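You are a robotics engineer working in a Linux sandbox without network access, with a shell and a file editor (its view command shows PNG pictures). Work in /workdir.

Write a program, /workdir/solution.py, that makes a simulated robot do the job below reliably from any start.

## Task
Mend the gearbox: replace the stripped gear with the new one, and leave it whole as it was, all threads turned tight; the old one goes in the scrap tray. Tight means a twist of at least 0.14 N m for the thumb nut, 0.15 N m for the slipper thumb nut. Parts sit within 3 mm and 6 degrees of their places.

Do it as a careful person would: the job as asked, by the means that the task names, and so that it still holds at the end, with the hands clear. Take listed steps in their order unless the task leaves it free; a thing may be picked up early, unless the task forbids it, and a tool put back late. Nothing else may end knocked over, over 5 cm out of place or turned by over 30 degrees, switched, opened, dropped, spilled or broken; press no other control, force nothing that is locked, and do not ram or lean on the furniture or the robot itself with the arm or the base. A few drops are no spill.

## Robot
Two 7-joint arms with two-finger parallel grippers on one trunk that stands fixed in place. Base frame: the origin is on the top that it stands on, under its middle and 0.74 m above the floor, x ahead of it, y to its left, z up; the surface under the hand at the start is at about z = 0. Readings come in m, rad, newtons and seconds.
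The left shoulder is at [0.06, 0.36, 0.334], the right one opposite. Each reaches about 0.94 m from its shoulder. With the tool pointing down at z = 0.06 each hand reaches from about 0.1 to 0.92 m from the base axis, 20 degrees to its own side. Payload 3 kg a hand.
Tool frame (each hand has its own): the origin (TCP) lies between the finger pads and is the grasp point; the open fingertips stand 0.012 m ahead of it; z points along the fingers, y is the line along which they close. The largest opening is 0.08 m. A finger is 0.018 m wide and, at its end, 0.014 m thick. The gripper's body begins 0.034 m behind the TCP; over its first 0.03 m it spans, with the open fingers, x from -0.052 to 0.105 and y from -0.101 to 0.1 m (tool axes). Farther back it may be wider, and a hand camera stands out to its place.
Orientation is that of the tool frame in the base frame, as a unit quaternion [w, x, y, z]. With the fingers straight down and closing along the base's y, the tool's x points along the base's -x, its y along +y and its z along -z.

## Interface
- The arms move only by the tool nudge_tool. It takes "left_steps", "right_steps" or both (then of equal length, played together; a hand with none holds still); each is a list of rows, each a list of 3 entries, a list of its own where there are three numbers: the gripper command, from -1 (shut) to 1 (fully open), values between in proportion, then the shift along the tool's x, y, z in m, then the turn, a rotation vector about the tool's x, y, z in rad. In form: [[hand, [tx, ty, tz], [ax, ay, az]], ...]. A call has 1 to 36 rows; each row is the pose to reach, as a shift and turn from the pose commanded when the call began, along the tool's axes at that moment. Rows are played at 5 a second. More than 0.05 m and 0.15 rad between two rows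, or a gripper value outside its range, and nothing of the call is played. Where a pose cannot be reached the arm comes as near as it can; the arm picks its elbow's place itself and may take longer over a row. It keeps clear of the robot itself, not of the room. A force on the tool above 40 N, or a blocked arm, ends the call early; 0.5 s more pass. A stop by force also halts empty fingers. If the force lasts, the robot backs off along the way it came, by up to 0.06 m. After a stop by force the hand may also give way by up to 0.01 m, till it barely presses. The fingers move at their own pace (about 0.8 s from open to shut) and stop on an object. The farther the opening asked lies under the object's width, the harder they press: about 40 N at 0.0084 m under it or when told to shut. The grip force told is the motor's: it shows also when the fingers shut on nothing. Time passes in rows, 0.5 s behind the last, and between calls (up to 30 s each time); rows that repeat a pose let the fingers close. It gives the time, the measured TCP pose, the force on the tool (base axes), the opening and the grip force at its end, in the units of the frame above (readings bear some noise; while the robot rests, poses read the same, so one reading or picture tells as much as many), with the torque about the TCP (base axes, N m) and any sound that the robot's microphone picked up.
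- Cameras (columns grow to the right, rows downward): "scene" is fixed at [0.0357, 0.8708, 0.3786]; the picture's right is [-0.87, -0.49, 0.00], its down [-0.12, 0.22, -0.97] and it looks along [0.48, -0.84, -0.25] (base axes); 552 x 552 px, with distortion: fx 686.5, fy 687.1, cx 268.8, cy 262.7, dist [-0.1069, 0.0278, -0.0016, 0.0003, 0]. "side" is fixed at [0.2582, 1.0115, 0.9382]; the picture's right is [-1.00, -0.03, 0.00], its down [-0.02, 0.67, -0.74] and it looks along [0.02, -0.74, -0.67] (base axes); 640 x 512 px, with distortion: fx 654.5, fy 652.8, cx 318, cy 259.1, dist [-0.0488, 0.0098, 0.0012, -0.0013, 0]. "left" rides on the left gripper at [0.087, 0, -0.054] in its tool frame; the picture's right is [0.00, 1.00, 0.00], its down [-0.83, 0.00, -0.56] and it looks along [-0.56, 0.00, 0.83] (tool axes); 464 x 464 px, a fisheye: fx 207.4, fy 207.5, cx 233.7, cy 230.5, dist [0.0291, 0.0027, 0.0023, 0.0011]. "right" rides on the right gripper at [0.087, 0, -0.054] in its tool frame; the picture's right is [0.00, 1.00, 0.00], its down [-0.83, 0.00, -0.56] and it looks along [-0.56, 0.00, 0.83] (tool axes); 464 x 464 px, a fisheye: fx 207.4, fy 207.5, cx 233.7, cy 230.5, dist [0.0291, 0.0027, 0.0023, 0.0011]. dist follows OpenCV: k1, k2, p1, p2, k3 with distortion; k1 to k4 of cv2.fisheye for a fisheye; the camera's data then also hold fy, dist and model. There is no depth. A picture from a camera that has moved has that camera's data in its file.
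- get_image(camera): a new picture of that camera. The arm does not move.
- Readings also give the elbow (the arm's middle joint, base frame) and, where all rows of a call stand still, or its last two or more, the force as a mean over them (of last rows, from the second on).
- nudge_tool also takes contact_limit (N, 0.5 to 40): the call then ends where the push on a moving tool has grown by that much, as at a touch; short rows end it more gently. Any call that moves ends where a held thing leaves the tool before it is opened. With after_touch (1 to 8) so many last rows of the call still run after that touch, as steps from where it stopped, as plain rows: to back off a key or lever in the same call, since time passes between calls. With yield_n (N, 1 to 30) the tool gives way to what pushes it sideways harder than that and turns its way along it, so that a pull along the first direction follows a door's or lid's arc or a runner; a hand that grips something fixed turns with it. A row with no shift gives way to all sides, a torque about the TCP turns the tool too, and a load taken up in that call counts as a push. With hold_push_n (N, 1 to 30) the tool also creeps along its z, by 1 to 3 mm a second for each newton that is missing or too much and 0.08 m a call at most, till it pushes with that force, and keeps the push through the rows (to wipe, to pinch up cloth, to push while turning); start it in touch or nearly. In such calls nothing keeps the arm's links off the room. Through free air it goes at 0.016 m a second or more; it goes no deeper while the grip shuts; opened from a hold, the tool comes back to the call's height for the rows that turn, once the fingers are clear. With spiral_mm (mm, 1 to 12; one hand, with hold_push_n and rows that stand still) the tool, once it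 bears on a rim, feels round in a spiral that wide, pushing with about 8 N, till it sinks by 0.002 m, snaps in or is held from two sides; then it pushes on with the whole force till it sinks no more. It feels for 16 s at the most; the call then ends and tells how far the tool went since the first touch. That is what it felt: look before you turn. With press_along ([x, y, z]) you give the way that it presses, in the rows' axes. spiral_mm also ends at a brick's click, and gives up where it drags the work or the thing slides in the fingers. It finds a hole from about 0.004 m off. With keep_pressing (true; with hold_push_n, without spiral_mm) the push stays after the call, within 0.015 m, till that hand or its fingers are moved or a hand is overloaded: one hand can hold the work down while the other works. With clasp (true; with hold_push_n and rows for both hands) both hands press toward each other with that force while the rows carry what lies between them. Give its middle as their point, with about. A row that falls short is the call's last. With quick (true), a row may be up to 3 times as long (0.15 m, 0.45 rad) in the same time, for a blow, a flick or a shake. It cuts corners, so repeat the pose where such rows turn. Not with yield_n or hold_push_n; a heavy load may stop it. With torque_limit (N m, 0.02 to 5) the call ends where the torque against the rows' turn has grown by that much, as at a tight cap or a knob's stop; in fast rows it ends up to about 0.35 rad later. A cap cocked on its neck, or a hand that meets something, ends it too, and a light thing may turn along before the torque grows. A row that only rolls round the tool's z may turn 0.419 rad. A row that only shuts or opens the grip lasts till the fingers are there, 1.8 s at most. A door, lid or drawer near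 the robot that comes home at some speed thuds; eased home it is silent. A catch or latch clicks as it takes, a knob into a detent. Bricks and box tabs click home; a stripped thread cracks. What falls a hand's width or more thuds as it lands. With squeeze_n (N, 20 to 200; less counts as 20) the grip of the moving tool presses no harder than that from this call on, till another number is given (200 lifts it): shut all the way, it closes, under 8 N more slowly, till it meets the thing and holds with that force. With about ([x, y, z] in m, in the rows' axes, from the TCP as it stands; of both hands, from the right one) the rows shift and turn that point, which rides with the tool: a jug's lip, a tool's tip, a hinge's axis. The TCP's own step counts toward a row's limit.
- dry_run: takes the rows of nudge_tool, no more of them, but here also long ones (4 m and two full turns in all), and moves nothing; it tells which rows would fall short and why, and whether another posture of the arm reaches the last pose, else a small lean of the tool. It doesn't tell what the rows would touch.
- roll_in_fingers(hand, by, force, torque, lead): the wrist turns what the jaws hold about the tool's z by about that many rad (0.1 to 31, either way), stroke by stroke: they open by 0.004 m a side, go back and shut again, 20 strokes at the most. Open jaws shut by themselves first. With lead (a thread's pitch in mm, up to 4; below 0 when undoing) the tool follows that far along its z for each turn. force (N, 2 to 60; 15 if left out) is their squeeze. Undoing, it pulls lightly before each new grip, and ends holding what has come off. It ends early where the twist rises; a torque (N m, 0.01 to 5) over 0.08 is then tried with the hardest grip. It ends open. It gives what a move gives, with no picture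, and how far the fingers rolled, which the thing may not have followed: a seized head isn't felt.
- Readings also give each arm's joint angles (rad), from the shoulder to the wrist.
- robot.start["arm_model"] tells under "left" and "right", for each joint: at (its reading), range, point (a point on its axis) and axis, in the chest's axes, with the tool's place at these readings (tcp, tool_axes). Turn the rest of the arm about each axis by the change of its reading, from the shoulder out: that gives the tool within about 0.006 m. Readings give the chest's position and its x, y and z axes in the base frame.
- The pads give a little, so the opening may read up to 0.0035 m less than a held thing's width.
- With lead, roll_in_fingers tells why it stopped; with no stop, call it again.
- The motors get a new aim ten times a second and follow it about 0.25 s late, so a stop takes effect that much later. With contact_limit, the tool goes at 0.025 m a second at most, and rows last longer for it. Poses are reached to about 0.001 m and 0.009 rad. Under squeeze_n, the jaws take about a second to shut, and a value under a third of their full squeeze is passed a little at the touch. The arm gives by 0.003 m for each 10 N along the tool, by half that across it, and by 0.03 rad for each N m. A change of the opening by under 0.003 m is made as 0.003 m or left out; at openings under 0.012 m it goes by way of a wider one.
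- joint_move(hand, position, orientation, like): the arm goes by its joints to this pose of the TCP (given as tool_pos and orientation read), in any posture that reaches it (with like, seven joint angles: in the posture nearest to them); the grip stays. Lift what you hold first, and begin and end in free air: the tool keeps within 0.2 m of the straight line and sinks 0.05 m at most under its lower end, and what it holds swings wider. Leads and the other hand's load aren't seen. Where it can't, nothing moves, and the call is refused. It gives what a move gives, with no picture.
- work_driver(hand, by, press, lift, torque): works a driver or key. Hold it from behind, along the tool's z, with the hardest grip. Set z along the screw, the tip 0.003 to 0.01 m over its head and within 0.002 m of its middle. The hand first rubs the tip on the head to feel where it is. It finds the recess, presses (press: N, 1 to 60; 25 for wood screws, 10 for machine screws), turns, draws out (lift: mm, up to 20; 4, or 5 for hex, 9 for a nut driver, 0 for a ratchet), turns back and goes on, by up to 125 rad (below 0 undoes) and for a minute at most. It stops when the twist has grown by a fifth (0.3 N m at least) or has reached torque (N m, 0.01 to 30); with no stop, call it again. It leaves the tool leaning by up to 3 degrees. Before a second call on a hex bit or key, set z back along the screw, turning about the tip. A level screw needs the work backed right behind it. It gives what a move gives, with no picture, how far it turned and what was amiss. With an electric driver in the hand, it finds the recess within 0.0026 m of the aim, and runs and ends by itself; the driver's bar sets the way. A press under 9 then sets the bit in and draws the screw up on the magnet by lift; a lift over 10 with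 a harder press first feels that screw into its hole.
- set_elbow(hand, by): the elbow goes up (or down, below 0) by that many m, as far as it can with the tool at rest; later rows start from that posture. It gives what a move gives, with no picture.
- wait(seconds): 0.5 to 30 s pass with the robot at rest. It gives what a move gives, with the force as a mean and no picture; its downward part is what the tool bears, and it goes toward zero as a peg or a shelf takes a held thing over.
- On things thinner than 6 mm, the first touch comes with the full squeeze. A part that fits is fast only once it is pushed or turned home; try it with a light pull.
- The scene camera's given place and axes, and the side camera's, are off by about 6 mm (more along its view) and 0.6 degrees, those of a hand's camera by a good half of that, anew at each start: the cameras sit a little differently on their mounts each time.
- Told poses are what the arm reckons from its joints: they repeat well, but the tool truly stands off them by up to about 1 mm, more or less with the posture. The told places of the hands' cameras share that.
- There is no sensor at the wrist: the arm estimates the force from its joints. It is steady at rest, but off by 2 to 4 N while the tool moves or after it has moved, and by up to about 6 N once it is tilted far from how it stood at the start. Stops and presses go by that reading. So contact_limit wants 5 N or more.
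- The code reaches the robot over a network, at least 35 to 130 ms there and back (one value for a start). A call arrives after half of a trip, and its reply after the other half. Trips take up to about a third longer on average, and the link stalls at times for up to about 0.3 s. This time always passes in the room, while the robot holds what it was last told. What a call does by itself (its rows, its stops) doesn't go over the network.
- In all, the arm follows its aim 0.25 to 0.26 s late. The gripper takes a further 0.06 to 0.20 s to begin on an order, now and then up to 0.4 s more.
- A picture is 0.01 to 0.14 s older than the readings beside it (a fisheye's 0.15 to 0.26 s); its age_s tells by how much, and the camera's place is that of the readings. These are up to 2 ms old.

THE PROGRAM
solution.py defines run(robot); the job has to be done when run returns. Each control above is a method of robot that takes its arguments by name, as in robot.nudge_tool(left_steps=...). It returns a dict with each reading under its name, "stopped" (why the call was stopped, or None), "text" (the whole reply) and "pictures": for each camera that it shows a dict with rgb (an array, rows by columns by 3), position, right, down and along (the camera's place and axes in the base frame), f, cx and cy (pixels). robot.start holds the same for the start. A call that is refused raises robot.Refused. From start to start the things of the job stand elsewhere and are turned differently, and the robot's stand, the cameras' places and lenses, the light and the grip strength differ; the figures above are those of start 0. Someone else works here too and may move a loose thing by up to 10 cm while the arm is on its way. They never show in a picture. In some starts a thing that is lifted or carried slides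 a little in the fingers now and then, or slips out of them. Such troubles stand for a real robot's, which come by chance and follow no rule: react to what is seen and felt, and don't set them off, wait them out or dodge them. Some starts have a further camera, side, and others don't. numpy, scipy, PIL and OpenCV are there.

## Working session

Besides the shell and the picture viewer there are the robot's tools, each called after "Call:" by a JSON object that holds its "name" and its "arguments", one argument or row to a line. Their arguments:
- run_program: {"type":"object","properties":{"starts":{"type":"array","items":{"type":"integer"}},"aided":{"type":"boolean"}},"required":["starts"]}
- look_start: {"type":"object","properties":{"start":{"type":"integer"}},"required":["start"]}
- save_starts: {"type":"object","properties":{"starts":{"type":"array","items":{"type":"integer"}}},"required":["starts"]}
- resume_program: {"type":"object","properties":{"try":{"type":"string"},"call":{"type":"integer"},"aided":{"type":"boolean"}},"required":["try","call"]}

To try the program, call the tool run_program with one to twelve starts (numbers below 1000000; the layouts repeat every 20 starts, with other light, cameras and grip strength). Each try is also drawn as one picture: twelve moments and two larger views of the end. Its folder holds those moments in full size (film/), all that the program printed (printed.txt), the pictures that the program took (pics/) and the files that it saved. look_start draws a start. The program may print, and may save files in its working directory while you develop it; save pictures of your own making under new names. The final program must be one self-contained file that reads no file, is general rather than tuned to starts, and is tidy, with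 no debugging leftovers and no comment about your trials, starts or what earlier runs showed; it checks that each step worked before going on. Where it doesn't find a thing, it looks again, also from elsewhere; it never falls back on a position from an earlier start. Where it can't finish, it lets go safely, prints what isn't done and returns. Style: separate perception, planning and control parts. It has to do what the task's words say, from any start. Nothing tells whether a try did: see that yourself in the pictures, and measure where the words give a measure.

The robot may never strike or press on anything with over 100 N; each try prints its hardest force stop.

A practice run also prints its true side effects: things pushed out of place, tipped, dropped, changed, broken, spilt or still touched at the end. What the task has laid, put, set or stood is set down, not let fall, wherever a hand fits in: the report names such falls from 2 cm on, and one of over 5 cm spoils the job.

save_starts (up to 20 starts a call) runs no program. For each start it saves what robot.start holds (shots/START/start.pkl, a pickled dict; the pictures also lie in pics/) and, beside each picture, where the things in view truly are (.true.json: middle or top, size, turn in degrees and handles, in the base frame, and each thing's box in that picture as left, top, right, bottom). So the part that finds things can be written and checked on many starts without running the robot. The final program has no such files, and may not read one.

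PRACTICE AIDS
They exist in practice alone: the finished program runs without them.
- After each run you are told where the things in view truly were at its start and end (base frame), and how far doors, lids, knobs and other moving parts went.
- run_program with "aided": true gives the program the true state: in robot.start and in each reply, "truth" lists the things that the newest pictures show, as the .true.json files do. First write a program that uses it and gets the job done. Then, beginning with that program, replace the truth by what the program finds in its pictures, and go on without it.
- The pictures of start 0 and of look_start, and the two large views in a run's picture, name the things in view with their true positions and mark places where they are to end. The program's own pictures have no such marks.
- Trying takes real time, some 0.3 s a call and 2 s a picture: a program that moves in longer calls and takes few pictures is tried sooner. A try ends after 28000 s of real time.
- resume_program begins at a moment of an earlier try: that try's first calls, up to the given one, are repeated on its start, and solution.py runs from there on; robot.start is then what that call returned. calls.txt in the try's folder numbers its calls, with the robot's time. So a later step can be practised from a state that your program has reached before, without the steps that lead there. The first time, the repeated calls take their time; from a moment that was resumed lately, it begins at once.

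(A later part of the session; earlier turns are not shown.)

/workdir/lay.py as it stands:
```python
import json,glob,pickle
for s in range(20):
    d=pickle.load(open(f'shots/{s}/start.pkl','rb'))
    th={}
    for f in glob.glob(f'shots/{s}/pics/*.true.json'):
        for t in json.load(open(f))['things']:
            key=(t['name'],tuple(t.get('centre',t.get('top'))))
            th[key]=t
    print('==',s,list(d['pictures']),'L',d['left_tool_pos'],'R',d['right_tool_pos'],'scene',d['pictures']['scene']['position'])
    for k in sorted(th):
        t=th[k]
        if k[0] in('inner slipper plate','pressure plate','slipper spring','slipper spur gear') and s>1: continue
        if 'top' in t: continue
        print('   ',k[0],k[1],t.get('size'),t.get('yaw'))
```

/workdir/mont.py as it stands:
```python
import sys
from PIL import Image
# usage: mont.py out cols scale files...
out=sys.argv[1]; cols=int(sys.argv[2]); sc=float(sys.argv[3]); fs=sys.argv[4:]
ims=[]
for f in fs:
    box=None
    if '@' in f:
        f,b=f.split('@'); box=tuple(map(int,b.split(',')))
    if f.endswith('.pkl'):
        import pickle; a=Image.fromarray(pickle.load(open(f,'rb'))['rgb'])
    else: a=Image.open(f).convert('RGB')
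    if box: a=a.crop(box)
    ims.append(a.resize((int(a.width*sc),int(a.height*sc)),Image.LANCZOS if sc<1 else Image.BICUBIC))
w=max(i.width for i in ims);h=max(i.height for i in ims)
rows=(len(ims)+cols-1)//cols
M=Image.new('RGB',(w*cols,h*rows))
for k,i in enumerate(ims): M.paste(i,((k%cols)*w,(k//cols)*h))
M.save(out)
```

```bash
cd /workdir; python3 lay.py; cat shots/0/*.true.json | head -150; ls shots/0 shots/0/pics
```

```text
== 0 ['scene', 'right', 'left', 'side'] L [0.4772, 0.3913, 0.3082] R [0.4838, 0.0326, 0.3872] scene [0.0357 0.8708 0.3786]
    differential gear (0.31, 0.194, 0.034) [0.051, 0.051, 0.044] -90.0
    gear cover (0.31, 0.165, 0.037) [0.172, 0.066, 0.022] -90.0
    gearbox leaflet (0.594, 0.205, 0.133) [0.42, 0.193, 0.265] -85.0
    inner slipper plate (0.31, 0.131, 0.053) [0.04, 0.04, 0.01] -90.0
    laundry tub (0.61, 0.6, 0.045) [0.285, 0.215, 0.09] -90.0
    new gear (0.335, 0.323, 0.009) [0.027, 0.027, 0.017] 172.0
    orange t-shirt (0.601, 0.59, 0.039) None None
    pressure plate (0.31, 0.131, 0.071) [0.036, 0.036, 0.01] -90.0
    red lead (0.425, -0.194, 0.003) None None
    scrap tray (0.359, -0.05, 0.011) [0.1, 0.08, 0.022] 129.0
    slipper spring (0.31, 0.131, 0.083) [0.014, 0.014, 0.014] -90.0
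    slipper spur gear (0.31, 0.131, 0.062) [0.055, 0.055, 0.008] -90.0
    slipper thumb nut (0.31, 0.131, 0.097) [0.024, 0.024, 0.014] -90.0
    thumb nut (0.31, 0.09, 0.055) [0.02, 0.02, 0.014] -90.0
    thumb nut (0.31, 0.24, 0.055) [0.02, 0.02, 0.014] -90.0
== 1 ['scene', 'right', 'left', 'side'] L [0.3938, 0.4896, 0.3897] R [0.555, 0.0716, 0.3371] scene [0.2525 1.3691 0.5669]
    black lead (0.335, -0.094, 0.003) None None
    differential gear (0.31, 0.294, 0.034) [0.051, 0.051, 0.044] -90.0
    gear cover (0.31, 0.265, 0.037) [0.172, 0.066, 0.022] -90.0
    gearbox leaflet (0.53, 0.287, 0.133) [0.42, 0.193, 0.265] -86.0
    new gear (0.17, 0.014, 0.009) [0.027, 0.027, 0.017] -155.0
    pressure plate (0.31, 0.231, 0.071) [0.036, 0.036, 0.01] -90.0
    red lead (0.425, -0.094, 0.003) None None
    red plug (0.403, -0.17, 0.006) [0.011, 0.011, 0.047] -179.0
    red plug (0.447, -0.17, 0.006) [0.011, 0.011, 0.047] -179.0
    slipper spring (0.31, 0.231, 0.083) [0.014, 0.014, 0.014] -90.0
    slipper spur gear (0.31, 0.231, 0.062) [0.055, 0.055, 0.008] -90.0
    slipper thumb nut (0.31, 0.231, 0.097) [0.024, 0.024, 0.014] -90.0
    thumb nut (0.31, 0.19, 0.055) [0.02, 0.02, 0.014] -90.0
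    thumb nut (0.31, 0.34, 0.055) [0.02, 0.02, 0.014] -90.0
== 2 ['scene', 'right', 'left', 'side'] L [0.423, 0.5294, 0.3737] R [0.5833, 0.0511, 0.3395] scene [ 0.2034 -0.6187  0.3637]
    differential gear (0.31, 0.194, 0.034) [0.051, 0.051, 0.044] -90.0
    gear cover (0.31, 0.165, 0.037) [0.172, 0.066, 0.022] -90.0
    gearbox leaflet (0.565, 0.112, 0.133) [0.42, 0.193, 0.265] -85.0
    laundry tub (0.61, 0.6, 0.045) [0.285, 0.215, 0.09] -90.0
    new gear (0.373, 0.014, 0.009) [0.027, 0.027, 0.017] -7.0
    orange t-shirt (0.601, 0.59, 0.039) None None
    red lead (0.425, -0.194, 0.003) None None
    slipper thumb nut (0.31, 0.131, 0.097) [0.024, 0.024, 0.014] -90.0
    thumb nut (0.31, 0.09, 0.055) [0.02, 0.02, 0.014] -90.0
    thumb nut (0.31, 0.24, 0.055) [0.02, 0.02, 0.014] -90.0
== 3 ['scene', 'right', 'left', 'side'] L [0.4498, 0.3689, 0.3581] R [0.6289, 0.0272, 0.3333] scene [-0.444  -0.6226  0.4409]
    differential gear (0.31, 0.194, 0.034) [0.051, 0.051, 0.044] -90.0
    gear cover (0.31, 0.165, 0.037) [0.172, 0.066, 0.022] -90.0
    gearbox leaflet (0.586, 0.159, 0.133) [0.42, 0.193, 0.265] -90.0
    laundry tub (0.61, 0.6, 0.045) [0.285, 0.215, 0.09] -90.0
    new gear (0.248, 0.193, 0.009) [0.027, 0.027, 0.017] -81.0
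    orange t-shirt (0.601, 0.59, 0.039) None None
    red lead (0.425, -0.194, 0.003) None None
    scrap tray (0.373, -0.002, 0.011) [0.1, 0.08, 0.022] 39.0
    slipper thumb nut (0.31, 0.131, 0.097) [0.024, 0.024, 0.014] -90.0
    thumb nut (0.31, 0.09, 0.055) [0.02, 0.02, 0.014] -90.0
    thumb nut (0.31, 0.24, 0.055) [0.02, 0.02, 0.014] -90.0
== 4 ['scene', 'right', 'left', 'side'] L [0.3312, 0.462, 0.3239] R [0.6104, 0.09, 0.2861] scene [0.3896 0.942  0.3812]
    differential gear (0.31, 0.194, 0.034) [0.051, 0.051, 0.044] -90.0
    gear cover (0.31, 0.165, 0.037) [0.172, 0.066, 0.022] -90.0
    gearbox leaflet (0.494, 0.112, 0.133) [0.42, 0.193, 0.265] -89.0
    laundry tub (0.61, 0.6, 0.045) [0.285, 0.215, 0.09] -90.0
    new gear (0.334, -0.125, 0.009) [0.027, 0.027, 0.017] -105.0
    orange t-shirt (0.601, 0.59, 0.039) None None
    red lead (0.425, -0.194, 0.003) None None
    slipper thumb nut (0.31, 0.131, 0.097) [0.024, 0.024, 0.014] -90.0
    thumb nut (0.31, 0.09, 0.055) [0.02, 0.02, 0.014] -90.0
    thumb nut (0.31, 0.24, 0.055) [0.02, 0.02, 0.014] -90.0
== 5 ['scene', 'right', 'left', 'side'] L [0.3942, 0.529, 0.312] R [0.6503, 0.0255, 0.3132] scene [-0.3333 -0.3653  0.416 ]
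    differential gear (0.31, 0.194, 0.034) [0.051, 0.051, 0.044] -90.0
    gear cover (0.31, 0.165, 0.037) [0.172, 0.066, 0.022] -90.0
    gearbox leaflet (0.546, 0.109, 0.133) [0.42, 0.193, 0.265] -90.0
    laundry tub (0.61, 0.6, 0.045) [0.285, 0.215, 0.09] -90.0
    new gear (0.153, -0.083, 0.009) [0.027, 0.027, 0.017] 113.0
    orange t-shirt (0.601, 0.59, 0.039) None None
    red lead (0.425, -0.194, 0.003) None None
    slipper thumb nut (0.31, 0.131, 0.097) [0.024, 0.024, 0.014] -90.0
    thumb nut (0.31, 0.09, 0.055) [0.02, 0.02, 0.014] -90.0
    thumb nut (0.31, 0.24, 0.055) [0.02, 0.02, 0.014] -90.0
== 6 ['scene', 'right', 'left', 'side'] L [0.4613, 0.5235, 0.3892] R [0.5196, -0.0255, 0.3186] scene [-0.3158 -0.3208  0.457 ]
    differential gear (0.31, 0.194, 0.034) [0.051, 0.051, 0.044] -90.0
    gear cover (0.31, 0.165, 0.037) [0.172, 0.066, 0.022] -90.0
    gearbox leaflet (0.581, 0.098, 0.133) [0.42, 0.193, 0.265] -94.0
    laundry tub (0.61, 0.6, 0.045) [0.285, 0.215, 0.09] -90.0
    new gear (0.193, -0.02, 0.009) [0.027, 0.027, 0.017] 63.0
    orange t-shirt (0.601, 0.59, 0.039) None None
    red lead (0.425, -0.194, 0.003) None None
    red plug (0.447, -0.27, 0.006) [0.011, 0.011, 0.047] -179.0
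    scrap tray (0.313, -0.042, 0.011) [0.1, 0.08, 0.022] 115.0
    slipper thumb nut (0.31, 0.131, 0.097) [0.024, 0.024, 0.014] -90.0
    thumb nut (0.31, 0.09, 0.055) [0.02, 0.02, 0.014] -90.0
    thumb nut (0.31, 0.24, 0.055) [0.02, 0.02, 0.014] -90.0
== 7 ['scene', 'right', 'left', 'side'] L [0.4764, 0.5045, 0.3072] R [0.6071, 0.0285, 0.3583] scene [-0.0765  0.8634  0.3975]
    differential gear (0.31, 0.244, 0.034) [0.051, 0.051, 0.044] -90.0
    gear cover (0.31, 0.215, 0.037) [0.172, 0.066, 0.022] -90.0
    gearbox leaflet (0.609, 0.267, 0.133) [0.42, 0.193, 0.265] -91.0
    laundry tub (0.61, 0.65, 0.045) [0.285, 0.215, 0.09] -90.0
    new gear (0.291, -0.124, 0.009) [0.027, 0.027, 0.017] -76.0
    orange t-shirt (0.601, 0.64, 0.039) None None
    red lead (0.425, -0.144, 0.003) None None
    slipper thumb nut (0.31, 0.181, 0.097) [0.024, 0.024, 0.014] -90.0
    thumb nut (0.31, 0.14, 0.055) [0.02, 0.02, 0.014] -90.0
    thumb nut (0.31, 0.29, 0.055) [0.02, 0.02, 0.014] -90.0
== 8 ['scene', 'right', 'left', 'side'] L [0.4351, 0.5114, 0.3526] R [0.6294, 0.0349, 0.3049] scene [0.4984 0.9997 0.5577]
    differential gear (0.26, 0.244, 0.034) [0.051, 0.051, 0.044] -90.0
    gear cover (0.26, 0.215, 0.037) [0.172, 0.066, 0.022] -90.0
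    gearbox leaflet (0.502, 0.165, 0.133) [0.42, 0.193, 0.265] -75.0
    laundry tub (0.56, 0.65, 0.045) [0.285, 0.215, 0.09] -90.0
    new gear (0.089, 0.166, 0.009) [0.027, 0.027, 0.017] -137.0
    orange t-shirt (0.551, 0.64, 0.039) None None
    red lead (0.375, -0.144, 0.003) None None
    slipper thumb nut (0.26, 0.181, 0.097) [0.024, 0.024, 0.014] -90.0
    thumb nut (0.26, 0.14, 0.055) [0.02, 0.02, 0.014] -90.0
    thumb nut (0.26, 0.29, 0.055) [0.02, 0.02, 0.014] -90.0
== 9 ['scene', 'right', 'left', 'side'] L [0.4461, 0.5019, 0.3335] R [0.5407, 0.0428, 0.3597] scene [-0.2569 -0.4685  0.4361]
    differential gear (0.26, 0.194, 0.034) [0.051, 0.051, 0.044] -90.0
    gear cover (0.26, 0.165, 0.037) [0.172, 0.066, 0.022] -90.0
    gearbox leaflet (0.516, 0.189, 0.133) [0.42, 0.193, 0.265] -86.0
    laundry tub (0.56, 0.6, 0.045) [0.285, 0.215, 0.09] -90.0
    new gear (0.204, 0.003, 0.009) [0.027, 0.027, 0.017] 83.0
    orange t-shirt (0.551, 0.59, 0.039) None None
    slipper thumb nut (0.26, 0.131, 0.097) [0.024, 0.024, 0.014] -90.0
    thumb nut (0.26, 0.09, 0.055) [0.02, 0.02, 0.014] -90.0
    thumb nut (0.26, 0.24, 0.055) [0.02, 0.02, 0.014] -90.0
== 10 ['scene', 'right', 'left', 'side'] L [0.4493, 0.4624, 0.3759] R [0.558, 0.0465, 0.301] scene [0.0837 0.9217 0.4247]
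    black lead (0.335, -0.144, 0.003) None None
    differential gear (0.31, 0.244, 0.034) [0.051, 0.051, 0.044] -90.0
    gear cover (0.31, 0.215, 0.037) [0.172, 0.066, 0.022] -90.0
    gearbox leaflet (0.609, 0.206, 0.133) [0.42, 0.193, 0.265] -91.0
    new gear (0.199, 0.076, 0.009) [0.027, 0.027, 0.017] -8.0
    orange t-shirt (0.601, 0.64, 0.039) None None
    red lead (0.425, -0.144, 0.003) None None
    red plug (0.447, -0.22, 0.006) [0.011, 0.011, 0.047] -179.0
    scrap tray (0.369, -0.019, 0.011) [0.1, 0.08, 0.022] 96.0
    slipper thumb nut (0.31, 0.181, 0.097) [0.024, 0.024, 0.014] -90.0
    thumb nut (0.31, 0.14, 0.055) [0.02, 0.02, 0.014] -90.0
    thumb nut (0.31, 0.29, 0.055) [0.02, 0.02, 0.014] -90.0
== 11 ['scene', 'right', 'left', 'side'] L [0.4673, 0.4825, 0.366] R [0.5316, 0.0158, 0.305] scene [0.0702 0.9275 0.5118]
    black lead (0.335, -0.194, 0.003) None None
    differential gear (0.31, 0.194, 0.034) [0.051, 0.051, 0.044] -90.0
    gear cover (0.31, 0.165, 0.037) [0.172, 0.066, 0.022] -90.0
    gearbox leaflet (0.595, 0.132, 0.133) [0.42, 0.193, 0.265] -93.0
    laundry tub (0.61, 0.6, 0.045) [0.285, 0.215, 0.09] -90.0
    new gear (0.424, 0.211, 0.009) [0.027, 0.027, 0.017] 83.0
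    orange t-shirt (0.601, 0.59, 0.039) None None
    red lead (0.425, -0.194, 0.003) None None
    scrap tray (0.403, -0.061, 0.011) [0.1, 0.08, 0.022] 172.0
    slipper thumb nut (0.31, 0.131, 0.097) [0.024, 0.024, 0.014] -90.0
    thumb nut (0.31, 0.09, 0.055) [0.02, 0.02, 0.014] -90.0
    thumb nut (0.31, 0.24, 0.055) [0.02, 0.02, 0.014] -90.0
== 12 ['scene', 'right', 'left', 'side'] L [0.4771, 0.4537, 0.3039] R [0.4822, 0.0503, 0.3842] scene [-0.0737  0.8789  0.4682]
    differential gear (0.31, 0.194, 0.034) [0.051, 0.051, 0.044] -90.0
    gear cover (0.31, 0.165, 0.037) [0.172, 0.066, 0.022] -90.0
    gearbox leaflet (0.604, 0.115, 0.133) [0.42, 0.193, 0.265] -93.0
    laundry tub (0.61, 0.6, 0.045) [0.285, 0.215, 0.09] -90.0
    new gear (0.234, 0.068, 0.009) [0.027, 0.027, 0.017] 153.0
    orange t-shirt (0.601, 0.59, 0.039) None None
    scrap tray (0.431, 0.205, 0.011) [0.1, 0.08, 0.022] 103.0
    slipper thumb nut (0.31, 0.131, 0.097) [0.024, 0.024, 0.014] -90.0
    thumb nut (0.31, 0.09, 0.055) [0.02, 0.02, 0.014] -90.0
    thumb nut (0.31, 0.24, 0.055) [0.02, 0.02, 0.014] -90.0
== 13 ['scene', 'right', 'left', 'side'] L [0.4806, 0.4369, 0.32] R [0.6647, -0.0466, 0.3166] scene [0.0634 1.2638 0.4388]
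    differential gear (0.31, 0.194, 0.034) [0.051, 0.051, 0.044] -90.0
    gear cover (0.31, 0.165, 0.037) [0.172, 0.066, 0.022] -90.0
    gearbox leaflet (0.614, 0.152, 0.133) [0.42, 0.193, 0.265] -89.0
    laundry tub (0.61, 0.6, 0.045) [0.285, 0.215, 0.09] -90.0
    new gear (0.241, -0.114, 0.009) [0.027, 0.027, 0.017] 14.0
    orange t-shirt (0.601, 0.59, 0.039) None None
    red lead (0.425, -0.194, 0.003) None None
    scrap tray (0.452, -0.047, 0.011) [0.1, 0.08, 0.022] -88.0
    slipper thumb nut (0.31, 0.131, 0.097) [0.024, 0.024, 0.014] -90.0
    thumb nut (0.31, 0.09, 0.055) [0.02, 0.02, 0.014] -90.0
    thumb nut (0.31, 0.24, 0.055) [0.02, 0.02, 0.014] -90.0
== 14 ['scene', 'right', 'left', 'side'] L [0.4578, 0.4882, 0.3202] R [0.5848, -0.0559, 0.2937] scene [-0.089   0.8432  0.515 ]
    differential gear (0.31, 0.194, 0.034) [0.051, 0.051, 0.044] -90.0
    gear cover (0.31, 0.165, 0.037) [0.172, 0.066, 0.022] -90.0
    gearbox leaflet (0.601, 0.106, 0.133) [0.42, 0.193, 0.265] -90.0
    laundry tub (0.61, 0.6, 0.045) [0.285, 0.215, 0.09] -90.0
    new gear (0.192, -0.068, 0.009) [0.027, 0.027, 0.017] -123.0
    orange t-shirt (0.601, 0.59, 0.039) None None
    red lead (0.425, -0.194, 0.003) None None
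    red plug (0.447, -0.27, 0.006) [0.011, 0.011, 0.047] -179.0
    scrap tray (0.417, -0.06, 0.011) [0.1, 0.08, 0.022] -51.0
    slipper thumb nut (0.31, 0.131, 0.097) [0.024, 0.024, 0.014] -90.0
    thumb nut (0.31, 0.09, 0.055) [0.02, 0.02, 0.014] -90.0
    thumb nut (0.31, 0.24, 0.055) [0.02, 0.02, 0.014] -90.0
== 15 ['scene', 'right', 'left', 'side'] L [0.465, 0.4848, 0.3088] R [0.587, 0.111, 0.2868] scene [0.2557 1.0209 0.3852]
    differential gear (0.31, 0.244, 0.034) [0.051, 0.051, 0.044] -90.0
    gear cover (0.31, 0.215, 0.037) [0.172, 0.066, 0.022] -90.0
    gearbox leaflet (0.532, 0.205, 0.133) [0.42, 0.193, 0.265] -74.0
    laundry tub (0.61, 0.65, 0.045) [0.285, 0.215, 0.09] -90.0
    new gear (0.171, -0.006, 0.009) [0.027, 0.027, 0.017] -45.0
    orange t-shirt (0.601, 0.64, 0.039) None None
    red lead (0.425, -0.144, 0.003) None None
    scrap tray (0.286, -0.009, 0.011) [0.1, 0.08, 0.022] 157.0
    slipper thumb nut (0.31, 0.181, 0.097) [0.024, 0.024, 0.014] -90.0
    thumb nut (0.31, 0.14, 0.055) [0.02, 0.02, 0.014] -90.0
    thumb nut (0.31, 0.29, 0.055) [0.02, 0.02, 0.014] -90.0
== 16 ['scene', 'right', 'left', 'side'] L [0.4715, 0.4783, 0.3149] R [0.4824, -0.0546, 0.3547] scene [0.1176 0.9754 0.3319]
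    differential gear (0.31, 0.194, 0.034) [0.051, 0.051, 0.044] -90.0
    gear cover (0.31, 0.165, 0.037) [0.172, 0.066, 0.022] -90.0
    gearbox leaflet (0.539, 0.097, 0.133) [0.42, 0.193, 0.265] -91.0
    laundry tub (0.61, 0.6, 0.045) [0.285, 0.215, 0.09] -90.0
    new gear (0.29, -0.144, 0.009) [0.027, 0.027, 0.017] 9.0
    orange t-shirt (0.601, 0.59, 0.039) None None
    red lead (0.425, -0.194, 0.003) None None
    scrap tray (0.303, -0.029, 0.011) [0.1, 0.08, 0.022] 64.0
    slipper thumb nut (0.31, 0.131, 0.097) [0.024, 0.024, 0.014] -90.0
    thumb nut (0.31, 0.09, 0.055) [0.02, 0.02, 0.014] -90.0
    thumb nut (0.31, 0.24, 0.055) [0.02, 0.02, 0.014] -90.0
== 17 ['scene', 'right', 'left', 'side'] L [0.4272, 0.4683, 0.3894] R [0.5926, 0.1064, 0.3271] scene [ 0.5946 -0.5357  0.488 ]
    differential gear (0.31, 0.244, 0.034) [0.051, 0.051, 0.044] -90.0
    gear cover (0.31, 0.215, 0.037) [0.172, 0.066, 0.022] -90.0
    gearbox leaflet (0.524, 0.179, 0.133) [0.42, 0.193, 0.265] -78.0
    laundry tub (0.61, 0.65, 0.045) [0.285, 0.215, 0.09] -90.0
    new gear (0.344, 0.017, 0.009) [0.027, 0.027, 0.017] 169.0
    orange t-shirt (0.601, 0.64, 0.039) None None
    red lead (0.425, -0.144, 0.003) None None
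    slipper thumb nut (0.31, 0.181, 0.097) [0.024, 0.024, 0.014] -90.0
    thumb nut (0.31, 0.14, 0.055) [0.02, 0.02, 0.014] -90.0
    thumb nut (0.31, 0.29, 0.055) [0.02, 0.02, 0.014] -90.0
== 18 ['scene', 'right', 'left', 'side'] L [0.4653, 0.4845, 0.3197] R [0.5157, 0.0043, 0.3341] scene [-0.2309 -0.4007  0.3506]
    differential gear (0.31, 0.194, 0.034) [0.051, 0.051, 0.044] -90.0
    gear cover (0.31, 0.165, 0.037) [0.172, 0.066, 0.022] -90.0
    gearbox leaflet (0.615, 0.211, 0.133) [0.42, 0.193, 0.265] -89.0
    laundry tub (0.61, 0.6, 0.045) [0.285, 0.215, 0.09] -90.0
    new gear (0.262, -0.001, 0.009) [0.027, 0.027, 0.017] -75.0
    orange t-shirt (0.601, 0.59, 0.039) None None
    red lead (0.425, -0.194, 0.003) None None
    scrap tray (0.437, 0.024, 0.011) [0.1, 0.08, 0.022] -69.0
    slipper thumb nut (0.31, 0.131, 0.097) [0.024, 0.024, 0.014] -90.0
    thumb nut (0.31, 0.09, 0.055) [0.02, 0.02, 0.014] -90.0
    thumb nut (0.31, 0.24, 0.055) [0.02, 0.02, 0.014] -90.0
== 19 ['scene', 'right', 'left', 'side'] L [0.4376, 0.5226, 0.3667] R [0.5573, 0.0554, 0.3261] scene [-0.2613 -0.4643  0.4249]
    differential gear (0.31, 0.194, 0.034) [0.051, 0.051, 0.044] -90.0
    gear cover (0.31, 0.165, 0.037) [0.172, 0.066, 0.022] -90.0
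    gearbox leaflet (0.567, 0.087, 0.133) [0.42, 0.193, 0.265] -81.0
    laundry tub (0.61, 0.6, 0.045) [0.285, 0.215, 0.09] -90.0
    new gear (0.33, -0.01, 0.009) [0.027, 0.027, 0.017] 12.0
    orange t-shirt (0.601, 0.59, 0.039) None None
    red lead (0.425, -0.194, 0.003) None None
    slipper thumb nut (0.31, 0.131, 0.097) [0.024, 0.024, 0.014] -90.0
    thumb nut (0.31, 0.09, 0.055) [0.02, 0.02, 0.014] -90.0
    thumb nut (0.31, 0.24, 0.055) [0.02, 0.02, 0.014] -90.0
shots/0:
pics
start.pkl

shots/0/pics:
000_left.json
000_left.png
000_left.true.json
000_right.json
000_right.png
000_right.true.json
000_scene.json
000_scene.png
000_scene.true.json
000_side.json
000_side.png
000_side.true.jsoncat: 'shots/0/*.true.json': No such file or directory
```

```bash
cd /workdir; cat dev/e9.py; for f in e5 e6 e7 e8; do echo "#### $f"; cat dev/$f.py; done; python3 -c "
import json
for t in json.load(open('shots/0/pics/000_side.true.json')): print(t)
" | cut -c1-300
```

```text
def run(robot):
    L=Arm(robot,'left'); A=Arm(robot,'right')
    c=[t for t in robot.start['truth'] if t['name']=='gear cover'][0]['centre']
    L.go([0.35,0.62,0.40],0,0); A.r=L.r
    D=np.radians
    def view(n,p,yaw,tilt):
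        A.go(p,D(yaw),D(tilt),step=0.06,ang=0.3,quick=True,hold=1); A.show(n); A.snap(n)
    view('s0',[0.40,0.10,0.34],0,25)
    view('s1',[0.27,-0.06,0.30],90,10)
    view('s2',[0.42,0.12,0.33],180,10)
    view('s3',[0.28,0.24,0.30],270,10)
    for k,y in enumerate([270,180,90,0]):
        view('c%d'%k,[c[0],c[1]-0.02,0.135],y,0)
#### e5
def run(robot):
    A=Arm(robot,'right'); Y=PI/2; up=A.up; T=np.radians(15)
    def fine(p,yaw,tilt):
        A.go(p,yaw,tilt); 
        if np.linalg.norm(A.p[:2]-p[:2])>0.0002: A.go(p,yaw,tilt)
    fine([0.31,0.154,0.056],Y,T)
    up(0.0415,step=0.003,contact_limit=8); A.show('at old')
    A.go(g=-1,squeeze_n=30); A.show('grip'); A.snap('old_grip')
    up(0.065,step=0.004); A.show('lift'); up(0.135); A.snap('old_lift')
    A.go([0.364,-0.049,0.135],Y,T); up(0.03); up(0.019,step=0.001,contact_limit=6); A.show('down')
    A.go(g=G(0.04)); up(0.135); truth(A.snap('old_above'),'stripped')
    A.go([0.335,0.323,0.135],Y,T,g=G(0.045)); fine([0.335,0.323,0.04],Y,T); A.snap('new_pre'); up(0.0195,step=0.004); A.go(g=-1,squeeze_n=30); A.show('grip'); A.snap('new_grip')
    up(0.135); A.go([0.31,0.154,0.135],Y,T); fine([0.31,0.154,0.07],Y,T); truth(A.snap('new_over'),'new gear')
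    for dx,dy in [(0.003,0),(0.002,0),(0.0012,0),(0.0006,0),(0,0)]:
        fine([0.31+dx,0.154+dy,0.064],Y,T); A.show('try %s %s'%(dx,dy))
        up(0.039,step=0.0015,contact_limit=6); A.show('   ->')
        if A.p[2]<0.044 and dx<0.002: break
        if dx>0: up(0.064,step=0.005)
    truth(A.snap('new_in'),'new gear','diff')
    A.go(g=G(0.04)); up(0.135);  A.go([0.39,0.16,0.115],0,0); truth(A.snap('new_done'),'new gear','diff')
#### e6
def run(robot):
    A=Arm(robot,'right'); Y=PI/2; up=A.up; T=np.radians(15)
    A.go([0.411,0.220,0.135],Y,T,g=G(0.056)); A.go([0.411,0.220,0.05],Y,T); A.go([0.411,0.220,0.0195],Y,T,step=0.005); A.go(g=-1,squeeze_n=60); A.show('grip')
    up(0.135); A.go([0.31,0.157,0.135],Y,T); truth(A.snap('c_over'),'cover')
    A.go([0.3112,0.158,0.108],Y+0.008,T,step=0.01); A.show('above')
    for i in range(4):
        spiral(A,3,10); A.show('spiral'); truth(A.snap('c_s%d'%i),'cover')
        if A.p[2]<0.047: break
    A.go(g=G(0.056)); up(0.135); truth(A.snap('c_done'),'cover')
    A.go([0.411,0.059,0.135],Y,0,g=G(0.034)); A.go([0.411,0.059,0.04],Y,0); A.go([0.411,0.059,0.0135],Y,0,step=0.005); A.go(g=-1,squeeze_n=60); A.show('grip')
    up(0.135); A.go([0.3115,0.241,0.135],4.4,0); A.go([0.3115,0.241,0.074],4.4,0); A.show('above'); A.snap('n_over')
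    spiral(A,3,6); A.show('spiral'); truth(A.snap('n_s'),'thumb nut')
    for i in range(3):
        send(A,[[-1,[0,0,0],[0,0,0]]]+roll_rows(-1,0,4.5,0,0),hold_push_n=4,torque_limit=0.3); A.show('turn')
        truth(A.snap('n_t%d'%i),'thumb nut')
        z0=A.p[2]; send(A,[[-1,[0,0,-0.003],[0,0,0]]]*3); A.show('pull'); send(A,[[-1,[0,0,0.003],[0,0,0]]])
        send(A,[[G(0.03),[0,0,0],[0,0,0]]]+roll_rows(G(0.03),0,-4.5,0,0)); A.show('back')
    A.r=robot.roll_in_fingers(hand='right',by=31,force=20,torque=0.22,lead=0.8); A.show('roll'); truth(A.snap('n_r'),'thumb nut')
#### e7
def run(robot):
    A=Arm(robot,'right'); Y=PI/2; up=A.up; T=np.radians(15)
    def yawof(r,y):
        return [(t['centre'],t['yaw']) for t in r['truth'] if 'nut' in t['name'] and abs(t['centre'][1]-y)<0.01 and abs(t['centre'][0]-.31)<.01]
    def tighten(xy,z,y0,by,pitch):
        for i in range(12):
            A.go([xy[0],xy[1],z],y0,0,g=G(0.034),ang=0.14) if abs(A.yaw-y0)<0.5 else None
            A.go(g=-1,squeeze_n=60)
            send(A,roll_rows(-1,0,by,0,pitch*by/2/PI),torque_limit=0.12); A.show('turn'); z-=pitch*by/2/PI
            if A.r['stopped']: return
            send(A,[[G(0.034),[0,0,0],[0,0,0]]]+roll_rows(G(0.034),0,-by,0,0))
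    def curve(y,n):
        for i in range(n):
            send(A,[[-1,[0,0,0],[0,0,0.04]]]*3); r=A.r
            log('   yaw',round(np.degrees(A.yaw),1),'Tz',r['right_wrist_torque'][2],yawof(A.snap('x'),y) if i%3==0 else '',r['stopped'],[v for k,v in r.items() if 'sound' in k or 'heard' in k])
    tighten((0.31,0.24),0.0645,4.4,4.5,0.0008)
    curve(0.24,13)
    A.go(g=G(0.034)); up(0.135); log(yawof(A.snap('x'),0.24))
    def pick(xy,z,w):
        A.go([xy[0],xy[1],0.135],Y,0,g=G(w)); A.go([xy[0],xy[1],z+0.02],Y,0); A.go([xy[0],xy[1],z],Y,0,step=0.005); A.go(g=-1,squeeze_n=60); up(0.135)
    for name,xy,z,w,off in [('inner',(0.271,-0.059),0.019,0.05,(0.0015,0.001)),('spur',(0.18,0.15),0.0135,0.07,(-0.001,0.002)),('pressure',(0.18,0.07),0.0135,0.05,(0.0,-0.0025)),('spring',(0.18,0.01),0.0135,0.03,(0.001,0.001)),('nut',(0.2,-0.05),0.0135,0.04,(-0.0015,0.001))]:
        pick(xy,z,w); yy=Y if name!='nut' else 4.4
        A.go([0.31+off[0],0.131+off[1],0.135],yy,0); A.go([0.31+off[0],0.131+off[1],0.098+z+0.004],yy,0); A.show(name)
        spiral(A,3,8); A.show('spiral'); log(A.r.get('the right tool went since the first touch')); truth(A.snap(name+'_in'),name if name!='nut' else 'slipper thumb')
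        if name!='nut': A.go(g=G(w)); up(0.135)
    send(A,[[-1,[0,0,0],[0,0,0]]]+roll_rows(-1,0,4.5,0,0),hold_push_n=4,torque_limit=0.3); A.show('turn')
    send(A,[[G(0.034),[0,0,0],[0,0,0]]]+roll_rows(G(0.034),0,-4.5,0,0)); log(yawof(A.snap('x'),0.131))
    tighten((0.31,0.131),0.108,4.4,4.5,0.001); log(yawof(A.snap('x'),0.131))
    A.r=robot.roll_in_fingers(hand='right',by=6,force=20,torque=0.22,lead=1.0); A.show('roll'); log(yawof(A.snap('x'),0.131))
    A.go(g=-1); curve(0.131,7)
#### e8
def run(robot):
    A=Arm(robot,'right'); Y=PI/2; up=A.up; T=np.radians(15)
    def yawof(y):
        r=A.snap('x')
        return [(t['centre'][2],t['yaw']) for t in r['truth'] if 'nut' in t['name'] and abs(t['centre'][1]-y)<0.01 and abs(t['centre'][0]-.31)<.01]
    def tighten(xy,z,y0,by,pitch,sq):
        for i in range(12):
            A.go([xy[0],xy[1],z],y0,0,g=G(0.034))
            A.go(g=-1,squeeze_n=sq)
            send(A,roll_rows(-1,0,by,0,pitch*by/2/PI),torque_limit=0.25); A.show('turn'); z-=pitch*by/2/PI; log(yawof(xy[1]))
            if A.r['stopped']: return
            send(A,[[G(0.034),[0,0,0],[0,0,0]]]+roll_rows(G(0.034),0,-by,0,0))
    def curve(y,n,d=0.06):
        for i in range(n):
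            send(A,[[-1,[0,0,0],[0,0,d]]]*3); r=A.r
            log('   yaw',round(np.degrees(A.yaw),1),'Tz',r['right_wrist_torque'][2],yawof(y) if i%2==0 else '',r['stopped'] or '',[v for k,v in r.items() if 'sound' in k or 'heard' in k] or '')
    send(A,[[G(0.034),[0,0,0],[0,0,0]]]+roll_rows(G(0.034),0,-3.9,0,0))
    tighten((0.31,0.131),0.107,4.4,4.5,0.001,20)
    curve(0.131,10)
    A.go(g=G(0.034)); log(yawof(0.131)); up(0.135)
    A.go([0.31,0.131,0.135],3.0,0); A.go([0.31,0.131,0.104],3.0,0); A.go(g=-1,squeeze_n=200); log("hard"); curve(0.131,12,0.1)
time_s
things
```

```bash
cd /workdir; python3 mont.py t1.png 4 1 runs/013_start1/{s0,s1,s2,s3,c0,c1,c2,c3}.pkl
```

```text
(no output)
```

View /workdir/t1.png

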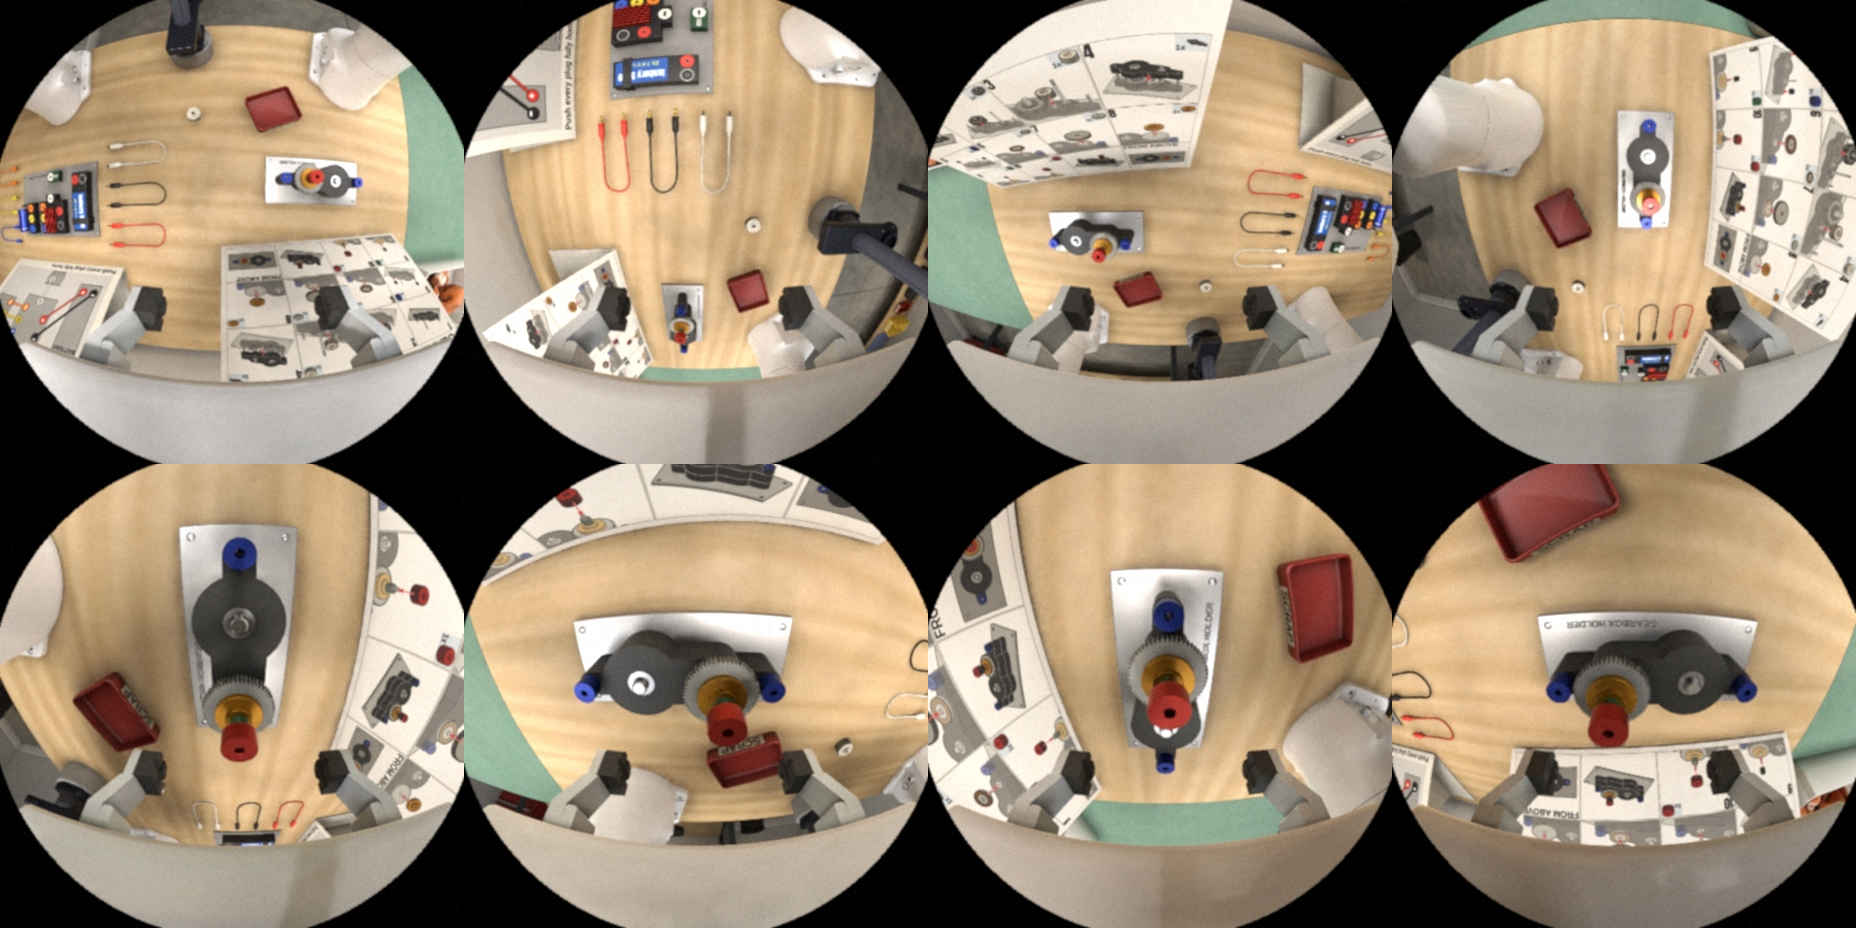

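```bash
cd /workdir; ls runs; ls runs/005_start0 runs/005_start0/pics | head -60; python3 mont.py t1.png 5 1.25 runs/005_start0/{nut,spring,pressure,spur,inner}_above.pkl@82,100,382,400 runs/005_start0/{nut,spring,pressure,spur,inner}_lift.pkl@82,100,382,400 runs/008_start0/{cover_lift,cover_above,open0}.pkl@82,100,382,400 runs/009_start0/{old_above,new_pre}.pkl@82,100,382,400
```

```text
002_start0
003_start0
004_start0
005_start0
006_start0
007_start0
008_start0
009_start0
010_start0
011_start0
012_start0
013_start1
013_start11
013_start12
013_start3
013_start4
013_start5
013_start7
013_start8
runs/005_start0:
bare0.pkl
calls.txt
film
film.png
inner_above.pkl
inner_grip.pkl
inner_lift.pkl
log.txt
nutA_pre.pkl
nutA_r0.pkl
nutA_r1.pkl
nutA_r2.pkl
nut_above.pkl
nut_lift.pkl
pics
pressure_above.pkl
pressure_grip.pkl
pressure_lift.pkl
printed.txt
solution.py
spring_above.pkl
spring_grip.pkl
spring_lift.pkl
spur_above.pkl
spur_grip.pkl
spur_lift.pkl

runs/005_start0/pics:
026_right.json
026_right.png
034_right.json
034_right.png
040_right.json
040_right.png
043_right.json
043_right.png
049_right.json
049_right.png
056_right.json
056_right.png
058_right.json
058_right.png
065_right.json
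065_right.png
071_right.json
071_right.png
073_right.json
073_right.png
080_right.json
080_right.png
086_right.json
086_right.png
088_right.json
088_right.png
095_right.json
095_right.png
098_right.json
098_right.png
102_right.json
```

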